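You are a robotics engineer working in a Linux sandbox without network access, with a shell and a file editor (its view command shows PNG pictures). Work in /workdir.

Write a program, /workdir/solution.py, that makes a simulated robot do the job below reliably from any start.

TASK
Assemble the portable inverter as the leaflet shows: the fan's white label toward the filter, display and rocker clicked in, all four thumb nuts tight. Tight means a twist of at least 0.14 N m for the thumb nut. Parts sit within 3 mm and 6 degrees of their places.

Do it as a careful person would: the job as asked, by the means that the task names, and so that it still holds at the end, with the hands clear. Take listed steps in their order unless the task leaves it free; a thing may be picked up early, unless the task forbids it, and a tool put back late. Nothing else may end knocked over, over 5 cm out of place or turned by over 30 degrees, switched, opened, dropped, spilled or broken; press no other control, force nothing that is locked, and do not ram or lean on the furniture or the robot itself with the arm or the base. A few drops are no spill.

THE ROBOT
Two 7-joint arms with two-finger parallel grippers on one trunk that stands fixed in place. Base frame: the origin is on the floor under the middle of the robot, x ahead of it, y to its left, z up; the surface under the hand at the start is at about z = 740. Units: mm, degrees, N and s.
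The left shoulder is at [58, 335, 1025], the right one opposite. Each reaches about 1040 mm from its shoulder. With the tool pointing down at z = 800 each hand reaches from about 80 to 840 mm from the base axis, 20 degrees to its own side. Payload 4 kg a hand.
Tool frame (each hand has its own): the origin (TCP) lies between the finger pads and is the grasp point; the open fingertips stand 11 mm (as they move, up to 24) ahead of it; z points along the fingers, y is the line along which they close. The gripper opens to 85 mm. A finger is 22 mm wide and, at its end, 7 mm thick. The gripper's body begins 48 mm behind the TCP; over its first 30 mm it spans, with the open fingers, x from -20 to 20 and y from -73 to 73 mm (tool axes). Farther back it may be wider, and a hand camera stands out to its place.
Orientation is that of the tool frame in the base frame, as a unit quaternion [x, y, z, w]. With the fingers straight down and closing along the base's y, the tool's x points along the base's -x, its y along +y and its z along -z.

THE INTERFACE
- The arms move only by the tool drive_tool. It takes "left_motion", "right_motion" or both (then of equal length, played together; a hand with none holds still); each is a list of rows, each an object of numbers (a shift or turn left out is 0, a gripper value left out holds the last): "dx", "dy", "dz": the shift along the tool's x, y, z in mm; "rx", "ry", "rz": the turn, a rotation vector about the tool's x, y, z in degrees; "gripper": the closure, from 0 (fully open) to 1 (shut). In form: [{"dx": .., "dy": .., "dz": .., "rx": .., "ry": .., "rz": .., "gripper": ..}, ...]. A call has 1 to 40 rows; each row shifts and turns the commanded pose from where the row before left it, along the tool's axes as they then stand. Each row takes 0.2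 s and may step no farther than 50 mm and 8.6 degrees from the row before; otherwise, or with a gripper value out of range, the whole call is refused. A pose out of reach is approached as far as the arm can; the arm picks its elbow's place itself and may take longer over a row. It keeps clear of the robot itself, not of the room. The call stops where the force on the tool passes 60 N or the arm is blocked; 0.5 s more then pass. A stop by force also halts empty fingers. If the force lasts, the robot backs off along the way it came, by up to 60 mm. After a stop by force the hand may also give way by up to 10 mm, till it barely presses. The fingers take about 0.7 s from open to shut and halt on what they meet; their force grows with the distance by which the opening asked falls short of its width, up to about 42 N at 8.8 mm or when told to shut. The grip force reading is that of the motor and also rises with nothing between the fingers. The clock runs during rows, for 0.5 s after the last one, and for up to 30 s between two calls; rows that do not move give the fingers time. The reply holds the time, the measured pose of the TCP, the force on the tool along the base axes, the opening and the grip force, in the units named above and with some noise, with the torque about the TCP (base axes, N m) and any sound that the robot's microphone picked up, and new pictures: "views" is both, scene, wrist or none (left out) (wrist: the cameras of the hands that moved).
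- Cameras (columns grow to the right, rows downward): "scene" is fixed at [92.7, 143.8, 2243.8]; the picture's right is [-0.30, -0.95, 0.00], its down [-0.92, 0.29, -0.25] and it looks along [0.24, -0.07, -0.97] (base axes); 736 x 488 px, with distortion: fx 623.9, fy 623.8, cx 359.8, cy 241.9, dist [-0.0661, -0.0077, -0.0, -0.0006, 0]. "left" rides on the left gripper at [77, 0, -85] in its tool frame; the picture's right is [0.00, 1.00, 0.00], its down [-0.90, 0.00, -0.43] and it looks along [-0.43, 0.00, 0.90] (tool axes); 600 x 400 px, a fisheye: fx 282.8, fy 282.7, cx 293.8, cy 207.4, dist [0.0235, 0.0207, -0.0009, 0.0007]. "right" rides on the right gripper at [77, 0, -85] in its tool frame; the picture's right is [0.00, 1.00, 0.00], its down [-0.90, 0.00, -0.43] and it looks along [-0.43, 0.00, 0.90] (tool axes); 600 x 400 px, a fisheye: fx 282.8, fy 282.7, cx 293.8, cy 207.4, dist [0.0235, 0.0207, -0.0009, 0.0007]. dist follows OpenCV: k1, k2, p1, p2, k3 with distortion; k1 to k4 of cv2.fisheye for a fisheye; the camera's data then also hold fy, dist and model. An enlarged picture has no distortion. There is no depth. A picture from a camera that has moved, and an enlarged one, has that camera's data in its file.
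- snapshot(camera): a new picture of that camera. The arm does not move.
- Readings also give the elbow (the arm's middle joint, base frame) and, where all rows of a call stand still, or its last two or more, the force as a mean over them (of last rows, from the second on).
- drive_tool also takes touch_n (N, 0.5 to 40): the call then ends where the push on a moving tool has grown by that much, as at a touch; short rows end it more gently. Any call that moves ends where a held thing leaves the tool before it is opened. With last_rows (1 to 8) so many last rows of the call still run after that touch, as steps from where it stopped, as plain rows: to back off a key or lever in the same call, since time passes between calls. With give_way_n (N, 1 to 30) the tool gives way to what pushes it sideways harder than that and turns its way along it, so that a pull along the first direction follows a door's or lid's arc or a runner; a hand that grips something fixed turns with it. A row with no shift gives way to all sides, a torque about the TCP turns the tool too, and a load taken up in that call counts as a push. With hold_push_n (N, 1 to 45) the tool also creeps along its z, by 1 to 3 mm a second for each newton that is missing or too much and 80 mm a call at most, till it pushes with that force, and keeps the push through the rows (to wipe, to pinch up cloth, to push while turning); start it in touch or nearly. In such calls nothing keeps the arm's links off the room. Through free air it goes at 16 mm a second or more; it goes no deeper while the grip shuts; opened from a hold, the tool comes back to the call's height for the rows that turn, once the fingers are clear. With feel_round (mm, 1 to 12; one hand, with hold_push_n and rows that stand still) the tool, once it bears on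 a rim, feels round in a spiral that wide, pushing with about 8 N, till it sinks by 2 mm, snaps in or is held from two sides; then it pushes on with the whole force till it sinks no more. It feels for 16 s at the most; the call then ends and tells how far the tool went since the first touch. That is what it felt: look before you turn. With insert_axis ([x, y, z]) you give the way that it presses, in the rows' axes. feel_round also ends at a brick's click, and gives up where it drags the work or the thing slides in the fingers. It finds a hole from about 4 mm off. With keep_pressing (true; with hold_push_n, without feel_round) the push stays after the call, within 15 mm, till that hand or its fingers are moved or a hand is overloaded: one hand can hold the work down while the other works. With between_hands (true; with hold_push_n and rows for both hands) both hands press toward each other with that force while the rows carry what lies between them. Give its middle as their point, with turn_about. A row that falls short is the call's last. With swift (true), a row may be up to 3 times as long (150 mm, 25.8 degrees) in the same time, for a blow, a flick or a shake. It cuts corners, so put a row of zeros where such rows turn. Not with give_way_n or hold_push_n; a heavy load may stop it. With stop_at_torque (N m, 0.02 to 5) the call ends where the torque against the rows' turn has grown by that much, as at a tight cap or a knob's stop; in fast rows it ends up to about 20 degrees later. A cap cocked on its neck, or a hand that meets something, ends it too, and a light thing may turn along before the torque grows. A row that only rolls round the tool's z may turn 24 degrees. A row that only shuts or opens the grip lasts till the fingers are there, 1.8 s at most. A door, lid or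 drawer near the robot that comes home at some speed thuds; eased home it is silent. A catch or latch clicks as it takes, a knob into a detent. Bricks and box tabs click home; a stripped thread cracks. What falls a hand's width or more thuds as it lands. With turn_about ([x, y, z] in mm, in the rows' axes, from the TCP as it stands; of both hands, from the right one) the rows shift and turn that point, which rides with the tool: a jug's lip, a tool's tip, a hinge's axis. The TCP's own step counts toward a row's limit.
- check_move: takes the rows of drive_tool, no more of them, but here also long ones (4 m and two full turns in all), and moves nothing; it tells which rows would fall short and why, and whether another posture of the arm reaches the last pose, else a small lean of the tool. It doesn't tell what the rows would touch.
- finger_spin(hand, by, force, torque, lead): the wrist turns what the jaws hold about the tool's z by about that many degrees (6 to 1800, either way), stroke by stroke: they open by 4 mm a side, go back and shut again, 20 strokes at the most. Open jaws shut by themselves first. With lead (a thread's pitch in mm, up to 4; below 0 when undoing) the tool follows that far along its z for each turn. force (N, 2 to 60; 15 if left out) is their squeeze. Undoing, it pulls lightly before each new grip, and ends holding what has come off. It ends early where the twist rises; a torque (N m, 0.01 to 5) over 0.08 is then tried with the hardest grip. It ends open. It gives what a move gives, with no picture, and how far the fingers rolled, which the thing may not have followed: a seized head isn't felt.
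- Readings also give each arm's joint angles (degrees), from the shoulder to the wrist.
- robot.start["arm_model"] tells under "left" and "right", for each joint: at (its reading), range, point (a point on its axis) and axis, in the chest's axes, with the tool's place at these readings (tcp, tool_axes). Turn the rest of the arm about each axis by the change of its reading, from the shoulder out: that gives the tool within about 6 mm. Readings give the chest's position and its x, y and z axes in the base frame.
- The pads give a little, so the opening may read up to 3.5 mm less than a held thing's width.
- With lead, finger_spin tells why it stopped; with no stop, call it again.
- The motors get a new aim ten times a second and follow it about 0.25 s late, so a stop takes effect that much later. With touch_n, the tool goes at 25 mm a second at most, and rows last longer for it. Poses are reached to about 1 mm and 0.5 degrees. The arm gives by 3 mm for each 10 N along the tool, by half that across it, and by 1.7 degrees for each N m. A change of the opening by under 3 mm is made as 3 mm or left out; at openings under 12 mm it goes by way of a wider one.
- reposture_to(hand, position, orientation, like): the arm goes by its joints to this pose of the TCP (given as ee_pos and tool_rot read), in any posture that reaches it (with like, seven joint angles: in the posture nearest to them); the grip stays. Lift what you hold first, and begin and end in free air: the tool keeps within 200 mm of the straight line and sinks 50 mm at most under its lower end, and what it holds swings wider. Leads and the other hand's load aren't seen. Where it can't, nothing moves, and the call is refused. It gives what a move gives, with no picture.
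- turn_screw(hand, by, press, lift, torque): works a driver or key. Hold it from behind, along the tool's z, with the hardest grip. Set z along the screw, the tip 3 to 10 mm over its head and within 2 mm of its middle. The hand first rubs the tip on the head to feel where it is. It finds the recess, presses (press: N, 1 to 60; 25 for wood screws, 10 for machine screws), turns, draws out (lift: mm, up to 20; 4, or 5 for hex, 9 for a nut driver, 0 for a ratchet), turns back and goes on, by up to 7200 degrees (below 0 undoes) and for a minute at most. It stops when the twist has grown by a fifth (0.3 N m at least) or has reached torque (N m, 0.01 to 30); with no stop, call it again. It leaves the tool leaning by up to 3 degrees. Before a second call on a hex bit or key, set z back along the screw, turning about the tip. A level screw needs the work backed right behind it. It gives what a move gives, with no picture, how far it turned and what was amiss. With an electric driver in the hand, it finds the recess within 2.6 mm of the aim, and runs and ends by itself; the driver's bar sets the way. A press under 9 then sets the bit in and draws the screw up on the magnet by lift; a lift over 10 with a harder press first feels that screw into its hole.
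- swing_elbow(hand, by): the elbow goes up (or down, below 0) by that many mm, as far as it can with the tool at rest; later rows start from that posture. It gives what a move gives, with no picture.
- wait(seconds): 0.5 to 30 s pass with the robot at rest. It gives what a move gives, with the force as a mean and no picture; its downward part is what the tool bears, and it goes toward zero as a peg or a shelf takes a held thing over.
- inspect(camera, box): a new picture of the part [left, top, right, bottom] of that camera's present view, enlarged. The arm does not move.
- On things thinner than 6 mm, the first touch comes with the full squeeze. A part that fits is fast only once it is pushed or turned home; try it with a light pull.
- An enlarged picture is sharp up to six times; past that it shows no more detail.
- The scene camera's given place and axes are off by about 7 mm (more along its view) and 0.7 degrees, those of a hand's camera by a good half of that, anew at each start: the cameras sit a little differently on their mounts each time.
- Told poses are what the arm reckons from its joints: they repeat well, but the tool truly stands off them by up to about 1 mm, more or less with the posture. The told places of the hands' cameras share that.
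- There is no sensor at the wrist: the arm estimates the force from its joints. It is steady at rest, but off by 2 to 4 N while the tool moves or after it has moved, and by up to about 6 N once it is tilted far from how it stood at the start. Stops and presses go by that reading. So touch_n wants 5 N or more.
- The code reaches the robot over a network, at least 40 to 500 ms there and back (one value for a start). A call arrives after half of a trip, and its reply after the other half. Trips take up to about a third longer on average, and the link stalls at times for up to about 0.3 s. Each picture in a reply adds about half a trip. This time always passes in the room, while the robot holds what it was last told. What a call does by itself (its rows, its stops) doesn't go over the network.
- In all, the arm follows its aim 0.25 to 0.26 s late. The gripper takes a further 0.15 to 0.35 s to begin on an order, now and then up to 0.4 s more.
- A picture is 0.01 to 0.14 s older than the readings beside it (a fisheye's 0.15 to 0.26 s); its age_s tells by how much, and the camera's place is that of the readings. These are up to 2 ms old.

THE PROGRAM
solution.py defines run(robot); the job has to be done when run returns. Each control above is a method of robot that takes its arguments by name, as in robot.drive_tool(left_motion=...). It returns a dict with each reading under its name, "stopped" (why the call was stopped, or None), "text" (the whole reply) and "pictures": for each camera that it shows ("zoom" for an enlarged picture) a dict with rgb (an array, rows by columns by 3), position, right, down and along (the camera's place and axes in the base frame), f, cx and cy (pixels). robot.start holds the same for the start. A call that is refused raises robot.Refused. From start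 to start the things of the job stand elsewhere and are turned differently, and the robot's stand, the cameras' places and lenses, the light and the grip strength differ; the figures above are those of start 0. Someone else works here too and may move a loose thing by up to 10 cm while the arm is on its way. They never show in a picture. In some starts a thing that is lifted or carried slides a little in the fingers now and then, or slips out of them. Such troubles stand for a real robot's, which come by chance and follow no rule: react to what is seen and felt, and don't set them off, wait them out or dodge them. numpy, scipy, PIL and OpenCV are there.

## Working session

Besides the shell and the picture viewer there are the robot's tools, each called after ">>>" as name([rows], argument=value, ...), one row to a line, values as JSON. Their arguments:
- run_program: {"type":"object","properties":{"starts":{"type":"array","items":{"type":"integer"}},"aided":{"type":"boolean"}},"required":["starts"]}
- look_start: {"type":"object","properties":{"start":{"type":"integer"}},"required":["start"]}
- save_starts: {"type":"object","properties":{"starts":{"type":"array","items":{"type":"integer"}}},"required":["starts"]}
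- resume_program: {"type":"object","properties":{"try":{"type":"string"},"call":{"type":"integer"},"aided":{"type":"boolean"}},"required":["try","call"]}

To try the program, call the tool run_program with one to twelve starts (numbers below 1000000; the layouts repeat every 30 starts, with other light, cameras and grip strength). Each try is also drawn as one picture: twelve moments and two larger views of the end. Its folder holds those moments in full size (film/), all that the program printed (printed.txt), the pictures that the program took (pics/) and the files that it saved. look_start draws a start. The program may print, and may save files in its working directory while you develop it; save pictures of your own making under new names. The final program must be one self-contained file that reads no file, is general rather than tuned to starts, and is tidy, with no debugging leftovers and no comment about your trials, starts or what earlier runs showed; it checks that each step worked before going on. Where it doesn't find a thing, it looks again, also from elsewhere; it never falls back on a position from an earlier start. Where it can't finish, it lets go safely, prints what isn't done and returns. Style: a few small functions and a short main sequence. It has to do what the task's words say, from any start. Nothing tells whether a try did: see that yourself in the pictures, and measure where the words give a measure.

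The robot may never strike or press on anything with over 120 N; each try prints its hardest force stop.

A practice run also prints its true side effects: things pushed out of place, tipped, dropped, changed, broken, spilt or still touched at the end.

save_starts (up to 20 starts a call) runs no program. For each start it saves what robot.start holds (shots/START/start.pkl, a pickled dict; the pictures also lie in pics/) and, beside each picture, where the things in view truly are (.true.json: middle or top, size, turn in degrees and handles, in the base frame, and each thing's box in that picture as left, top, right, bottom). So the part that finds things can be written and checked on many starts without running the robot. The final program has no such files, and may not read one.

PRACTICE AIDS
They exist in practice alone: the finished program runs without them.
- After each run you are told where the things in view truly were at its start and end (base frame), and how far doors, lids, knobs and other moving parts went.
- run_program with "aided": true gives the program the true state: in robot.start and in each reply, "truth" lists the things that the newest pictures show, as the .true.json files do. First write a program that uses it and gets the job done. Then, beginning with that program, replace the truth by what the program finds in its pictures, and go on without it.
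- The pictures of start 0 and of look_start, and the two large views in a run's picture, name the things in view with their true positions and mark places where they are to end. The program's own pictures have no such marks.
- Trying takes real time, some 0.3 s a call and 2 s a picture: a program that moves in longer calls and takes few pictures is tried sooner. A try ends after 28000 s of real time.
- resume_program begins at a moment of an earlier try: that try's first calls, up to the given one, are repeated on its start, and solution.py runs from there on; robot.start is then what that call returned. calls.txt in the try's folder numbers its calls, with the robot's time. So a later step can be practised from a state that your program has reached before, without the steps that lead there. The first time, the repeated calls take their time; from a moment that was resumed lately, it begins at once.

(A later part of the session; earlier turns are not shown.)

```bash
cd /workdir && cat src/f_bench*
```

```text
# ---------------------------------------------------------------- the bench

CRUISE_Z = TABLE_Z + 140  # hands and loads travel above this
SEEN, LIKELY, SURE, PLAIN = 0.3, 0.42, 0.5, 0.6  # levels of support
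SURVEY_OFFSETS = (0, 0), (30, -40), (-50, -25)
SURVEY_PLACES = {"right": [(400, -330), (520, -240), (400, -60)], "left": [(400, 430), (520, 260), (400, 110)]}
PLATE_SLOTS = [shift(55.1 * a, 0, 7) @ way for a in SIDES for way in HALF_TURN]
STAND_SLOTS = {"filter": [shift(z=7)], "outlet": PLATE_SLOTS, "louvre": PLATE_SLOTS}


@dataclass(eq=False)
class Thing:
    name: str
    shape: Shape
    pose: np.ndarray = None
    last: np.ndarray = None  # its pose before it was lost
    doubted: bool = False

    @property
    def centre(self):
        return apply(self.pose, self.shape.middle)

    def lose(self):
        self.pose, self.last, self.doubted = None, self.pose, False


class Bench:
    """The arms, and what is known of the things on the table and of the room round it."""

    def __init__(self, robot):
        self.clicks = []  # heard lately
        self.arms = [Arm(robot, "right", -1, self.clicks), Arm(robot, "left", 1, self.clicks)]
        shapes = [("chassis", chassis_shape()), ("cover", cover_shape()), ("board", board_shape()),
                  ("stand", stand_shape()), ("filter", filter_shape()), ("outlet", outlet_shape()),
                  ("louvre", louvre_shape()), *[("rail", rail_shape())] * 2, ("fan", fan_shape()),
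                  ("display", module_shape(22.85, 20, (18.07, 11.06), 19.2, "dull", "mint")),
                  ("rocker", module_shape(12.25, 9.3, (7.6, 11.95), 21.7, "shade", "red")),
                  *[("nut", nut_shape())] * 4]
        self.things = [Thing(name, shape) for name, shape in shapes]
        self.chassis, self.first_place = self.things[0], None
        self.table, self.room = Shape(), []
        self.table.solid((0, 1300), span(900), (0, TABLE_Z))
        self.open_table, self.wall_y = np.zeros(GRID.shape[:2], bool), None
        self.missed = []  # poses of the tool at which a grip failed
        self.offsets = itertools.cycle(SURVEY_OFFSETS)

    def named(self, name):
        return [thing for thing in self.things if thing.name == name]

    def missing(self):
        return [thing for thing in self.things if thing.pose is None]

    def other(self, arm):
        return self.arms[arm is self.arms[0]]

    def holder(self, thing):
        return next((arm for arm in self.arms if arm.load is thing), None)

    def pairs(self, *without):
        return [(thing.pose, thing.shape) for thing in self.things if thing.pose is not None and thing not in without]

    def build_in(self, thing, place):
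        """Makes a part one with the chassis; the cover's lines take over from those it hides."""
        self.things.remove(thing)
        self.chassis.shape = self.chassis.shape.joined(thing.shape, place)
        if thing.name == "cover":
            self.chassis.shape.marks = thing.shape.marks + np.pad(place[:3, 3], (0, 7))

    # ---- moving about

    def drawn_in(self, arm, pose, inward=0.0):
        """The pose drawn toward the arm's home, as far as asked or needed to reach it."""
        homeward = np.subtract((430, 230 * arm.sign), pose[:2, 3])
        poses = (shift(*homeward * share) @ pose for share in np.arange(inward, 1.01, 0.03))
        return next((drawn for drawn in poses if arm.posture(drawn) is not None), pose)

    def raised(self, arm, pose, inward=0.0):
        """The pose lifted to cruising height."""
        lowest = min(apply(body, shape.corners)[:, 2].min() for body, shape in arm.bodies(pose))
        return self.drawn_in(arm, shift(z=max(0.0, CRUISE_Z - lowest)) @ pose, inward)

    def rise(self, arm, inward=0.0):
        pose = self.raised(arm, arm.aim, inward)
        if apart(pose, arm.aim)[0] > 3:
            arm.move_to(pose)

    def swing_gap(self, arm, start, end):
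        """The least clearance on the way between two poses."""
        first, last = arm.posture(start), arm.posture(end)
        if last is None:
            return -math.inf
        obstacles = self.pairs(arm.load) + self.room + self.other(arm).bodies()
        return min(gap(*body, obstacles, 20) for joints in np.linspace(arm.joints if first is None else first, last, 16)
                   for body in arm.bodies(arm.pose_at(joints)))

    def travel(self, arm, pose):
        """Takes the hand to cruising height over a pose, by the most direct way that is clear."""
        ways = []
        for inwards in sorted(itertools.product((0, 0.25, 0.6, 1), repeat=2), key=sum):
            start, end = self.raised(arm, arm.aim, inwards[0]), self.raised(arm, pose, inwards[1])
            ways.append((self.swing_gap(arm, start, end), inwards[0], end))
            if ways[-1][0] > 15:
                break
        clearance, inward, end = max(ways, key=lambda way: way[0])
        if clearance < 0:
            raise Trouble(f"the {arm.side} arm has no clear way")
        self.rise(arm)
        self.rise(arm, inward)
        if max(apart(end, arm.aim)) > 1:
            arm.swing_to(end)
        if apart(end, self.raised(arm, pose))[0] > 3:
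            arm.move_to(self.raised(arm, pose))

    def park(self, arm):
        if apart(arm.aim, arm.parking)[0] > 3:
            self.travel(arm, arm.parking)
        if not arm.load:
            arm.open_to(85)

    def choose_parking(self, arm):
        """A place at the arm's own side, from where its camera watches the chassis."""
        x, y, z = self.chassis.centre
        place = max(x - 230, 330), max(y + 390 * arm.sign, self.wall_y + 140), z + 330
        sight = self.chassis.centre - place
        arm.parking = arm.camera_at(place, heading(sight), arccos(-unit(sight)[2]))

    def overlook(self, arm, point, yaws=range(0, 360, 20)):
        """Takes the hand to where its camera looks down on a point."""
        def effort(pose):
            joints = arm.posture(pose)
            if joints is None or gap(pose, hand_shape(85), self.room) < 10:
                return math.inf
            blocked = any(hidden(point[None], (pose @ arm.mount)[:3, 3], *pair, 12)[0] for pair in self.pairs())
            return np.abs(joints - arm.joints).max() + 2 * arccos(-pose[2, 2]) + 100 * blocked

        poses = [arm.camera_at(point + (turn(z=yaw) @ turn(y=-slant))[:3, 2] * 300, yaw, slant)
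                 for yaw in yaws for slant in (25, 40)]
        self.travel(arm, min(poses, key=effort))

    # ---- looking

    def sweep_poses(self, arm, offset):
        askew = math.copysign(26, arm.joints[6] * arm.sign)  # the wrist can't point the camera at the shoulder
        ahead = 0 if self.chassis.pose is None else np.clip(self.chassis.centre[0] - 570, 0, 90)
        places = np.add(SURVEY_PLACES[arm.side], (offset[0] + ahead, offset[1] * arm.sign))
        return [arm.camera_at((*place, 1190), heading(place - arm.shoulder[:2]) + askew, 20) for place in places]

    def sweep(self, arm, offset):
        """Wide views of the arm's half of the table."""
        views = []
        for pose in self.sweep_poses(arm, offset):
            self.travel(arm, pose)
            views.append(arm.inspect(WIDE_BOX))
            if arm.load:
                views[-1].block(*arm.bodies()[1])
        if arm.table_tint is None:
            arm.table_tint = table_tint(views)
        for view in views:
            view.table_tint = arm.table_tint
        return views

    def close_views(self, arm, point):
        """Two views of a point from different sides."""
        views = []
        for turned in (0, 70):
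            yaw = heading(-arm.pose[:, 0])
            self.overlook(arm, point, [yaw + a * (turned + more) for a in SIDES for more in (0, 20, 40, 60)])
            views.append(arm.view(point, 160))
        return views

    def calibrate(self, arm, views):
        """Finds the camera's true place on the hand, and corrects the views for it."""
        chassis = self.chassis
        guess = self.search(chassis, Survey(views), LIKELY).pose if chassis.pose is None else chassis.pose
        if guess is None:
            raise Trouble("the chassis is not in sight")
        close, chassis.pose = self.close_views(arm, apply(guess, chassis.shape.middle)), None
        pads = [arm.inspect(box, with_fingers=True) for box in PAD_BOXES]
        arm.mount_error, chassis.pose = mount_error(pads, arm.pose, close, chassis.shape, guess), guess
        for view in views:
            view.pose = view.pose @ arm.mount_error

    def spans(self, thing, pose, mm):
        """How far to look for a thing; one that stands or lies square stays so."""
        degrees = min(15, 40 * mm / thing.shape.radius)
        square = pose[2, 2] if thing.shape.rocks else np.abs(pose[2, :3]).max()
        return flat(mm, degrees) if square > 1 - 1e-9 else free(mm, 2 * degrees)

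    def check(self, thing, views, pose, mm):
        if thing.shape.round and self.chassis.pose is not None:  # so that some grips lie level, and along the chassis
            level = self.chassis.pose[:3, 0] if abs(pose[2, 2]) > 0.9 else np.cross(pose[:3, 2], (0, 0, 1))
            pose = pose @ turn(z=heading(level @ pose[:3, :3]))
        return recognise(views, thing.shape, pose, self.spans(thing, pose, mm), self.pairs(thing))

    def search(self, thing, survey, least, ways=None):
        """Looks for a thing in the stand, then lying on the table in so many of its ways."""
        taken, shape = footprint(self.pairs(thing)), thing.shape
        barred = ~ndimage.grey_closing(np.pad(self.map_table(survey), 30), 51)[30:-30, 30:-30] & (shape.radius < 90)
        stand, best = self.named("stand")[0], Fit(None, least)
        slots = [stand.pose @ slot for slot in STAND_SLOTS.get(thing.name, []) if stand.pose is not None]
        for guesses in [slots, *(survey.guesses(shape, rest, taken, barred) for rest in shape.rests[:ways])]:
            for guess in guesses:
                found = self.check(thing, survey.views, guess, 2 if guesses is slots else max(8, shape.radius / 5))
                if guesses is slots or gap(found.pose, shape, self.pairs(thing)) > -4:
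                    best = max(best, found)
                if best.support > PLAIN:
                    break
            if best.support > SURE:
                break
        return best

    def map_table(self, survey):
        """Adds to the cells known as table those seen bare and those under things."""
        lying = self.pairs(*(arm.load for arm in self.arms))
        self.open_table |= ndimage.binary_opening(survey.bare > 0.5, iterations=3) | footprint(lying, 12)
        return self.open_table

    def map_room(self, survey):
        """Takes all beyond the open table for the leaning leaflet, and its right edge for a wall."""
        table, ys, wall, beyond = self.map_table(survey), GRID[0, :, 1], Shape(), Shape()
        edge = np.where(table, GRID[..., 0], 0).max(0) * (table.sum(0) > 30)
        self.wall_y, leaning = ys[np.flatnonzero(edge)[0]], shift(z=TABLE_Z) @ turn(y=28)
        wall.solid((0, 1300), (-900, self.wall_y + 5), (0, 2000))
        for i in range(0, len(ys), 10):
            x, y, z = apply(inverse(leaning), (edge[i:i + 10].min() - 3, ys[i], TABLE_Z))
            beyond.solid((x, x + 1300), (y, y + 10 * CELL), (z, z + 310))
        self.room = [(np.eye(4), wall), (leaning, beyond)]

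    def search_fallen(self, thing, views, guesses):
        """Looks in close views for a thing that lies anyhow, also on others."""
        shape, others = thing.shape, self.pairs()
        fits = [self.check(thing, views, guess, 12) for guess in guesses]
        oddities = Oddities(views, shape, others, self.open_table)
        for spot in oddities.spots(1):
            fits.append(self.check(thing, views, shape.lying(shape.rests[0], *spot[:2]), 6))
            askew = [self.check(thing, views, guess, 6) for guess in oddities.poses(spot)]
            for mm, count in ((14, 4), (8, 2)):
                askew += [self.check(thing, views, found.pose, mm) for found in sorted(askew)[-count:]]
            fits += [Fit(found.pose, found.support - 0.08) for found in askew]
        resting = (found for found in fits if -8 < gap(found.pose, shape, [*others, (np.eye(4), self.table)]) < 4)
        return max(resting, default=Fit(None, 0.0))

    def hunt(self, thing, views):
        """Takes a closer look wherever the views hint at a missing thing, and where it was; returns its pose or None."""
        guesses = [pose for pose in (self.search(thing, Survey(views), SEEN).pose, thing.last) if pose is not None]
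        spots, best = [apply(guess, thing.shape.middle) for guess in guesses], Fit(None, LIKELY)
        spots[1:1] = Oddities(views, thing.shape, self.pairs(), self.open_table).spots(2)
        for i, spot in enumerate(spots):
            if best.support > SURE or any(math.dist(spot[:2], earlier[:2]) < 50 for earlier in spots[:i]):
                continue
            arm = self.arms[int(spot[1] > 0)]
            with contextlib.suppress(Trouble):
                close = self.close_views(arm, np.minimum(spot, (np.inf, np.inf, TABLE_Z + 60)))
                views += close
                best = max(best, self.search(thing, Survey(close), LIKELY))
                if best.support < PLAIN:
                    best = max(best, self.search_fallen(thing, close, guesses))
            self.park(arm)
        return best.pose

    def identify(self, views):
        """Finds the plain cases first, then the rest with a closer look."""
        survey = Survey(views)
        for thing in self.things:
            if thing.pose is None and thing.last is None:
                thing.pose = self.search(thing, survey, SURE, ways=1).pose
            elif thing.pose is not None and not self.holder(thing):
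                found = self.check(thing, views, thing.pose, 12)
                if found.support > SURE and not thing.doubted:
                    thing.pose = found.pose
                else:
                    thing.lose()
        self.map_room(survey)
        for thing in self.missing():
            thing.pose = self.hunt(thing, views)
        self.map_room(survey)

    def survey(self):
        """Finds all things anew; for those that are missing it looks again from elsewhere."""
        views = []
        for arm in self.arms:
            arm.parking = self.sweep_poses(arm, (0, 0))[0]
            self.park(arm)
        for offset in itertools.islice(self.offsets, 2):
            for arm in reversed(self.arms):
                swept = self.sweep(arm, offset)
                if not arm.mount_error[:3, 3].any():
                    self.calibrate(arm, swept)
                self.park(arm)
                views += swept
            self.identify(views)
            if not self.missing():
                break
        if self.chassis.pose is None:
            raise Trouble("the chassis is not in sight")
        if self.first_place is None:
            self.first_place = self.chassis.pose
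        for arm in self.arms:
            self.choose_parking(arm)

    def refit(self, thing, views, *spans, pivot=None):
        """Measures a thing that should be about where it was, within the first spans that do."""
        shape, others, best = thing.shape, self.pairs(thing), Fit(None, LIKELY)
        for some in spans:
            for guess in (thing.pose, *(thing.pose @ twin for twin in shape.twins)):
                found = fit(views, shape, guess, some, others, pivot)
                support = found.support * likeness(views, shape, found.pose, others) ** 0.5
                best = max(best, Fit(found.pose, support - 0.1 * (guess is not thing.pose)))
            if best.support > PLAIN:
                break
        if best.pose is None:
            raise Trouble(f"the {thing.name} is not where it should be")
        thing.pose = best.pose
```

```bash
cd /workdir && cat src/a_geo* src/b_models*
```

```text
"""Assembles the portable inverter. Units: mm, degrees, N; poses are 4x4 matrices."""
import contextlib
import copy
import functools
import itertools
import math
from dataclasses import dataclass

import cv2
import numpy as np
from scipy import ndimage, optimize, spatial
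from scipy.spatial.transform import Rotation

TABLE_Z = 740.0
SIDES = (1, -1)


class Trouble(Exception):
    """A step did not work out."""


# ---------------------------------------------------------------- geometry

def shift(x=0.0, y=0.0, z=0.0):
    pose = np.eye(4)
    pose[:3, 3] = x, y, z
    return pose


def turn(x=0.0, y=0.0, z=0.0):
    """The pose of a rotation vector."""
    pose = np.eye(4)
    pose[:3, :3] = cv2.Rodrigues(np.radians([x, y, z]))[0]
    return pose


def inverse(pose):
    return np.linalg.inv(pose)


def apply(pose, points):
    return np.asarray(points, float) @ pose[:3, :3].T + pose[:3, 3]


def unit(vectors):
    return vectors / (np.linalg.norm(vectors, axis=-1, keepdims=True) + 1e-12)


def span(half, middle=0.0):
    return middle - half, middle + half


def rotation_of(pose):
    return Rotation.from_matrix(pose[:3, :3]).as_rotvec(degrees=True)


def heading(vector):
    return math.degrees(math.atan2(vector[1], vector[0]))


def arccos(value):
    return math.degrees(math.acos(min(1.0, max(-1.0, value))))


def apart(a, b):
    """Distance and angle between two poses."""
    return np.linalg.norm(a[:3, 3] - b[:3, 3]), arccos((np.sum(a[:3, :3] * b[:3, :3]) - 1) / 2)


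class Shape:
    """A thing in its own frame: coloured boxes, the lines that a camera sees, and where to grip it."""

    def __init__(self, spacing=3.0, colour=""):
        self.spacing, self.colour = spacing, colour
        self.boxes, self.colours = np.zeros((0, 2, 3)), []
        self.marks = np.zeros((0, 10))  # point, direction, normal of a flat figure, radius of a rod
        self.pinches = []
        self.symmetries = [np.eye(4)]
        self.rests = [np.eye(4)]  # the ways it can lie on the table
        self.rocks = False  # whether it tends to lie askew
        self.twins = []  # turns after which it looks nearly the same
        self.round = False  # about its z

    def line(self, start, end, radius=0.0, normal=(0, 0, 0)):
        start, end = np.array(start, float), np.array(end, float)
        count = max(1, round(2.2 * np.sqrt(np.linalg.norm(end - start) / self.spacing)))
        marks = [[*(start + (end - start) * (i + 0.8) / (count + 0.6)), *unit(end - start), *normal, radius]
                 for i in range(count)]
        self.marks = np.vstack([self.marks, marks])

    def outline(self, corners):
        for start, end in zip(corners, corners[1:] + corners[:1]):
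            self.line(start, end)

    def frame(self, xs, ys, zs):
        """The edges of a box, or of a rectangle or line where ranges are single numbers."""
        corners = list(itertools.product(*map(np.atleast_1d, (xs, ys, zs))))
        normal = (np.ptp(corners, 0) == 0) * (len(corners) == 4)
        for start, end in itertools.combinations(corners, 2):
            if np.count_nonzero(np.subtract(start, end)) == 1:
                self.line(start, end, normal=normal)

    def ring(self, centre, radius, axis=2):
        u, v = np.delete(np.eye(3), axis, 0)
        angles = np.linspace(0, 2 * np.pi, round(10 * np.sqrt(radius / self.spacing)), endpoint=False)
        marks = [[*(centre + radius * (c * u + s * v)), *(c * v - s * u), *np.eye(3)[axis], 0]
                 for c, s in zip(np.cos(angles), np.sin(angles))]
        self.marks = np.vstack([self.marks, marks])

    def solid(self, xs, ys, zs, colour=None):
        self.boxes = np.vstack([self.boxes, [np.sort([xs, ys, zs]).T]])
        self.colours = self.colours + [self.colour if colour is None else colour]
        self.corners = np.array([corner for box in self.boxes for corner in itertools.product(*box.T)])
        self.middle = (self.corners.min(0) + self.corners.max(0)) / 2
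        self.radius = np.linalg.norm(self.corners - self.middle, axis=1).max()

    def box(self, xs, ys, zs, colour=None):
        self.solid(xs, ys, zs, colour)
        self.frame(xs, ys, zs)

    def rod(self, start, end, radius, colour=None):
        self.line(start, end, radius)
        self.line(start, end, -radius)
        pad = 0.8 * radius * np.equal(start, end)
        self.solid(*zip(np.minimum(start, end) - pad, np.maximum(start, end) + pad), colour)

    def joined(self, other, pose):
        """A copy that also has the other shape's boxes, at a pose square to its axes."""
        whole = copy.copy(self)
        for box, colour in zip(other.boxes, other.colours):
            whole.solid(*apply(pose, box).T, colour)
        return whole

    def lying(self, rest, x=0.0, y=0.0, yaw=0.0):
        """Its pose on the table, with its middle over a point."""
        pose = rest @ shift(*-self.middle)
        return shift(x, y, TABLE_Z - apply(pose, self.corners)[:, 2].min()) @ turn(z=yaw) @ pose


def entries(starts, ends, boxes, margin=0.0):
    """At what share of its length each ray enters each box grown by the margin; inf if never."""
    starts = np.reshape(starts, (-1, 1, 3))
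    rays = np.reshape(ends, (-1, 1, 3)) - starts + 1e-9
    low, high = (boxes[:, 0] - margin - starts) / rays, (boxes[:, 1] + margin - starts) / rays
    enter, leave = np.minimum(low, high).max(2), np.maximum(low, high).min(2)
    return np.where((enter < leave) & (leave > 0), enter, np.inf)


def hidden(points, eye, pose, shape, margin):
    """Which points have the shape between them and the eye."""
    off_ray = np.linalg.norm(np.cross(unit(points - eye), apply(pose, shape.middle) - eye), axis=1)
    near, back = off_ray < shape.radius + 1, inverse(pose)
    near[near] = (entries(apply(back, points[near]), apply(back, eye), shape.boxes, margin) < 1).any(1)
    return near


def gap(pose, shape, others, enough=40.0):
    """The least clearance, up to enough, between a shape and other (pose, shape) pairs."""
    least, back = enough, inverse(pose)
    for other_pose, other in others:
        relative = back @ other_pose
        if math.dist(apply(relative, other.middle), shape.middle) - shape.radius - other.radius > least:
            continue
        turned = relative[:3, :3].T
        axes = np.vstack([np.eye(3), turned, np.cross(np.eye(3)[:, None], turned).reshape(9, 3)])
        axes = unit(axes[np.abs(axes).max(1) > 1e-3]).T
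        between = np.abs((shape.boxes.mean(1) @ axes)[:, None] - apply(relative, other.boxes.mean(1)) @ axes)
        widths = (np.ptp(shape.boxes, 1) @ np.abs(axes))[:, None] + np.ptp(other.boxes, 1) @ np.abs(turned @ axes)
        least = min(least, (between - widths / 2).max(2).min())
    return least


# ---------------------------------------------------------------- the parts and the hand

STUD_X, STUD_Y = 119.38, 49.66
FLOOR_Z = 5.7  # top of the chassis' base plate
HALF_TURN = [np.eye(4), turn(z=180)]


@dataclass
class Pinch:
    """Pads close along an axis on a point, and their tips pass that point by the depth."""
    point: tuple
    axis: int
    width: float
    depth: float
    cost: float = 0.0


def stud_shape():
    """What shows of a stud above the cover."""
    shape = Shape(0.3)
    shape.rod((0, 0, 1), (0, 0, 6), 2.47)
    shape.ring((0, 0, 8), 1.4)
    return shape


def chassis_shape():
    shape = Shape(3)
    shape.box(span(131), span(55.76), (2.44, FLOOR_Z), "pale")
    shape.solid(span(128), span(53), (0, 2.44))
    for a, b in itertools.product(SIDES, SIDES):
        post = a * 112.34, a * 126.44
        shape.box(post, (b * 45.16, b * 53.17), (FLOOR_Z, 80))
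        shape.solid(post, (b * 46, b * 52.46), (80, 82))
        shape.frame(post, (b * 46, b * 52.46), 82)
        for outer, inner, top in ((114.33, 117.85, 116.45), (124.43, 120.93, 122.32)):
            shape.solid((a * outer, a * inner), (b * 40.62, b * 45.16), (FLOOR_Z, 82))
            shape.frame((a * outer, a * top), (b * 40.62, b * 45.16), 82)
            shape.frame(a * outer, b * 40.62, (FLOOR_Z, 76))
        shape.rod((a * STUD_X, b * STUD_Y, 82), (a * STUD_X, b * STUD_Y, 91), 2.47)
        shape.ring((a * STUD_X, b * STUD_Y, 92), 1.4)
        shape.pinches.append(Pinch((a * STUD_X, b * 49, 74), 0, 14.1, 10))
        peg = a * 60.19 - 8.03, b * 36.62
        shape.rod((*peg, FLOOR_Z), (*peg, 10.6), 2.47)
        shape.ring((*peg, 12.63), 1.21)
    shape.frame((83.51, 117.15), span(32.85), (FLOOR_Z, 19.7))
    shape.frame((85.82, 106.84), span(30.61), FLOOR_Z)
    shape.frame((85.05, 107.49), span(31.3), 19.7)
    for xs in ((83.51, 85.4), (107.2, 109.6), (115.3, 117.15)):
        shape.solid(xs, span(32.85), (FLOOR_Z, 19.7), "dark")
    for b in SIDES:
        shape.solid((83.51, 117.15), (b * 31, b * 32.85), (FLOOR_Z, 19.7), "dark")
    return shape


def rail_shape():
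    shape = Shape(1.5, "pale")
    shape.box(span(88.2), span(8.1), (0, 7.78))
    shape.solid(span(88.2), (2.56, 8.1), (0, 13))
    shape.solid(span(88.2), (4.49, 8.1), (0, 17.75))
    shape.frame(span(88.2), (4.49, 8.1), 17.75)
    shape.frame(span(84.6), 2.56, 7.78)
    for a in SIDES:
        shape.frame(span(2.83, a * 60.17), span(2.83, -2.53), 7.78)
        shape.solid((a * 84.6, a * 88.2), span(8.1), (0, 13))
        shape.solid((a * 86.41, a * 88.2), span(8.1), (0, 17.75))
        shape.frame((a * 86.41, a * 88.2), (-8.1, 2.56), 17.75)
        shape.frame(a * 88.2, span(8.1), (7.78, 17.75))
    shape.pinches = [Pinch((x, 0, 6), 1, 16.2, 4, abs(x) / 8) for x in (0, 25, -25, 50, -50)]
    shape.pinches += [Pinch((x, 3, 8.9), 2, 17.75, 4, abs(x) / 8) for x in (0, 50, -50)]
    shape.rests += [turn(x=-90), turn(x=90), turn(x=180)]
    return shape


def fan_shape():
    shape = Shape(2.5, "dark")
    corner = [(30, 20.1), (28.1, 27.6), (27.6, 28.1), (20.1, 30)]
    for x in (10, 6.46, -6.46, -10):
        shape.outline([apply(shift(z=30) @ turn(x=angle), (x, y, z)) for angle in (0, 90, 180, 270) for y, z in corner])
    for a, (y, z) in itertools.product(SIDES, corner[::3] + corner[1:2]):
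        shape.solid((a * 6.46, a * 10), span(y), span(z, 30))
    shape.solid(span(9), span(27), span(27, 30))
    shape.solid((9, 10.4), span(7), span(7, 30), "label")
    shape.solid((-9, -10.1), span(7), span(7, 30), "black")
    shape.ring((10.5, 0, 30), 10.6, 0)
    for a, b in itertools.product(SIDES, SIDES):
        shape.ring((-10, 25 * a, 30 + 25 * b), 1.74, 0)
    shape.pinches = [Pinch((0, 0, 52), 0, 20, 8), Pinch((-1, 0, 42), 1, 60, 8, 2)]
    shape.rests += [turn(y=90), turn(y=-90)]
    shape.twins = [turn(z=180)]
    return shape


def filter_shape():
    shape = Shape(2, "mesh")
    shape.box(span(1.9), span(30), (0, 60))
    for a in SIDES:
        shape.frame(a * 1.9, span(26), span(26, 30))
        for bar in (-9, 9):
            shape.frame(a * 1.9, span(0.9, bar), span(26, 30))
            shape.frame(a * 1.9, span(26), span(0.9, 30 + bar))
    shape.pinches = [Pinch((0, 0, 56), 0, 3.8, 3), Pinch((0, 0, 25), 1, 60, 1, 2), Pinch((0, 0, 12), 1, 60, 1, 6)]
    shape.symmetries = [way @ shift(z=30) @ turn(x=angle) @ shift(z=-30) for way in HALF_TURN for angle in (0, 90, 180, 270)]
    shape.rests = [turn(y=90)]
    return shape


def board_shape():
    shape = Shape(2)
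    shape.box(span(84), span(41), (2.53, 4.13), "green")
    shape.solid(span(78), span(30), (0, 2.53))
    shape.box((0.58, 44.48), (-4.07, 10.05), (12, 47.8), "yellow")
    shape.solid((6, 39), (-11, 17), (4, 38))
    shape.box((-10.93, 55.04), (-41.04, -19.26), (28.1, 48), "pale")
    shape.solid((-10.93, 55.04), (-24, -19.26), (4, 28.1))
    shape.box((-78.74, -54.29), (-14.35, -4.68), (5, 25.2), "red")
    shape.solid((-80, -60), (-3, 31), (4, 39))
    for x, y, top, radius in ((-4, 31.06, 39.1, 6.8), (65.7, 17.5, 30, 5.9), (67.2, 0, 30, 5.9)):
        shape.ring((x, y, top), radius)
        shape.rod((x, y, 5), (x, y, top), radius + 1)
    shape.pinches = [Pinch((14, -15.5, 44), 1, 51.1, 4.5)]
    return shape


def plate_shape():
    shape = Shape(1.5, "dark")
    shape.box(span(1.25), span(44.6), (0, 75.8))
    shape.rocks = True
    for y in (0, 22, -22):
        shape.pinches += [Pinch((0, y, 69), 0, 2.5, 7, abs(y) / 4), Pinch((0, y, 37.9), 2, 75.8, 4, 1 + abs(y) / 20)]
    shape.pinches += [Pinch((0, b * 38, 34), 0, 2.5, 6, 1) for b in SIDES] + [Pinch((0, 0, 6), 0, 2.5, 6, 1)]
    return shape


def outlet_shape():
    shape = plate_shape()
    shape.box((-4.9, -1.25), span(22.9), (14, 58.4), "label")
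    shape.box((1.25, 10.6), span(18.44), (19.2, 55.3))
    for y, z in ((0, 44.7), (9.55, 32.6), (-9.55, 32.6)):
        shape.ring((-4.9, y, z), 2.6, 0)
    shape.rests = [turn(y=90), turn(y=-90)]
    return shape


def louvre_shape():
    shape = plate_shape()
    for b, colour in ((1, "dark"), (-1, "red")):
        shape.rod((1.25, b * 22.08, 62.3), (19.3, b * 22.08, 62.3), 7.08, colour)
        shape.ring((19.36, b * 22.08, 62.3), 5.6, 0)
    shape.spacing = 12
    for a, slit in itertools.product(SIDES, range(8)):
        shape.frame(a * 1.25, span(28), span(1.24, 8.39 + 5.42 * slit))
    shape.pinches += [Pinch((12.5, 0, 62.3), 1, 58.3, 7)] + [Pinch((0, b * 37, 67), 0, 2.5, 7, 8) for b in SIDES]
    shape.pinches += [Pinch((12.5, b * 22.08, 62.3), axis, 14.1, 7, 3) for b in SIDES for axis in (1, 2)]
    shape.rests = [turn(y=-90), turn(y=74)]
    return shape


def cover_shape():
    shape = Shape(1.5, "blue")
    for xs, ys in (((-131.3, -100.58), span(14)), ((-59.93, 70.41), span(14)), ((90, 131.3), span(14)),
                   (span(131.3), (13.31, 55.9)), (span(131.3), (-13.31, -55.9))):
        shape.solid(xs, ys, (75.44, 77.44))
    shape.frame(span(131.3), span(55.9), 77.44)
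    shape.frame((-100.58, -59.93), span(13.31), 77.44)
    shape.frame((70.41, 90), span(13.31), 77.44)
    for b in SIDES:
        shape.box(span(131.3), (b * 53.93, b * 55.9), (0, 77.4))
        shape.box((b * 36.9, b * 47.5), span(6.8), (77.44, 98), "dark")
        for a in SIDES:
            shape.frame(span(3.13, a * 119.33), span(3.13, b * 49.63), 77.44)
    shape.box(span(47.7), span(7.8), (98, 108), "dark")
    shape.pinches = [Pinch((0, 0, 103), 1, 15.6, 11)]
    return shape


def module_shape(bezel, body, face, top, bezel_colour, colour):
    """The display or the rocker: a body under a bezel, with a coloured face."""
    shape = Shape(0.7, bezel_colour)
    shape.box(span(bezel), span(15.9), (11.2, 18.95))
    shape.box(span(body), span(13), (2, 11.2), "shade")
    shape.solid(span(body - 1), span(12), (0, 2))
    shape.solid(span(face[0]), span(face[1]), (18, top), colour)
    shape.frame(span(face[0]), span(face[1]), (19.1, top) if top > 20 else top)
    shape.pinches = [Pinch((0, 0, 15), 1, 31.8, 2.3), Pinch((0, 0, 15), 0, 2 * bezel, 2.3)]
    shape.symmetries = HALF_TURN
    shape.rests += [turn(x=180), turn(x=78), turn(y=78)]
    return shape


def nut_shape():
    shape = Shape(0.4, "pale")
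    for x, y in ((10.3, 4), (7.8, 7.8), (4, 10.3)):
        shape.solid(span(x), span(y), (3, 12.9))
    shape.solid(span(5), span(5), (0, 3))
    shape.solid(span(1.3), span(1.3), (0, 13), "shade")
    for z, radius in ((13, 10.25), (13, 2.82), (0, 6.05), (0, 3.48)):
        shape.ring((0, 0, z), radius)
    shape.line((0, 0, 4), (0, 0, 11), 11.06)
    shape.line((0, 0, 4), (0, 0, 11), -11.06)
    shape.pinches = [Pinch((0, 0, 7), 1, 22, 4)]
    shape.symmetries = [turn(z=yaw) for yaw in range(0, 360, 30)]
    shape.rests += [turn(x=90), turn(x=180)]
    shape.twins, shape.round = [shift(z=13) @ turn(x=180)], True
    return shape


def stand_shape():
    shape = Shape(4)
    shape.box(span(80.1), span(55.9), (0, 7), "grey")
    for a, b in itertools.product(SIDES, SIDES):
        shape.box(span(7, a * 55.1), (b * 46, b * 53.1), (7, 37))
        for c in SIDES:
            shape.solid((a * 55.1 + c * 1.6, a * 55.1 + c * 5), (b * 40.56, b * 46), (7, 37))
    shape.box(span(5.38), span(33.8), (7, 20.9))
    return shape


def tip_z(opening):
    """How far the fingertips stand ahead of the TCP."""
    return math.sqrt(57.5 ** 2 - (opening / 2 - 5.6) ** 2) - 33.2


@functools.cache
def finger_shape(opening):
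    shape, inner, tip = Shape(0.5), opening / 2, tip_z(opening)
    for b in SIDES:
        shape.solid(span(11), (b * inner, b * (inner + 7.2)), (tip - 37.5, tip))
        shape.solid(span(7.5), (b * inner, b * (inner + 14)), (tip - 38, tip - 6))
        shape.solid(span(20), (b * inner, b * (inner + 33)), (tip - 58, tip - 37))
    shape.solid(span(20), span(max(50, inner + 31)), (-95, tip - 58))
    shape.solid(span(20), span(69), (-100, -52))
    return shape


@functools.cache
def hand_shape(opening):
    """Fingers, body, cameras and wrist, the latter with some room around them."""
    shape = copy.copy(finger_shape(opening))
    shape.solid(span(41), span(41), (-150, -58))
    shape.solid((-57, 70), span(20), (-120, -74))
    shape.solid((60, 106), span(21), (-116, -70))
    shape.solid((-48, 87), span(52), (-200, -130))
    shape.solid(span(50), span(50), (-360, -150))
    return shape


def pad_shape():
    """The lines that a hand's camera sees on its own open fingers."""
    shape = Shape(1.5)
    for b in SIDES:
        shape.solid(span(11), (b * 42.75, b * 49.4), (-26.45, 5))
        shape.frame(-11, b * 42.75, (-18, 5))
        for y in (42.75, 44.35, 49.4):
            shape.frame(11, b * y, (-26.45, 5))
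    shape.spacing = 0.3
    for b in SIDES:
        shape.frame(11, (b * 44.35, b * 49.4), -26.45)
        shape.frame(10, (b * 43.25, b * 48.9), 9.1)
    return shape
```

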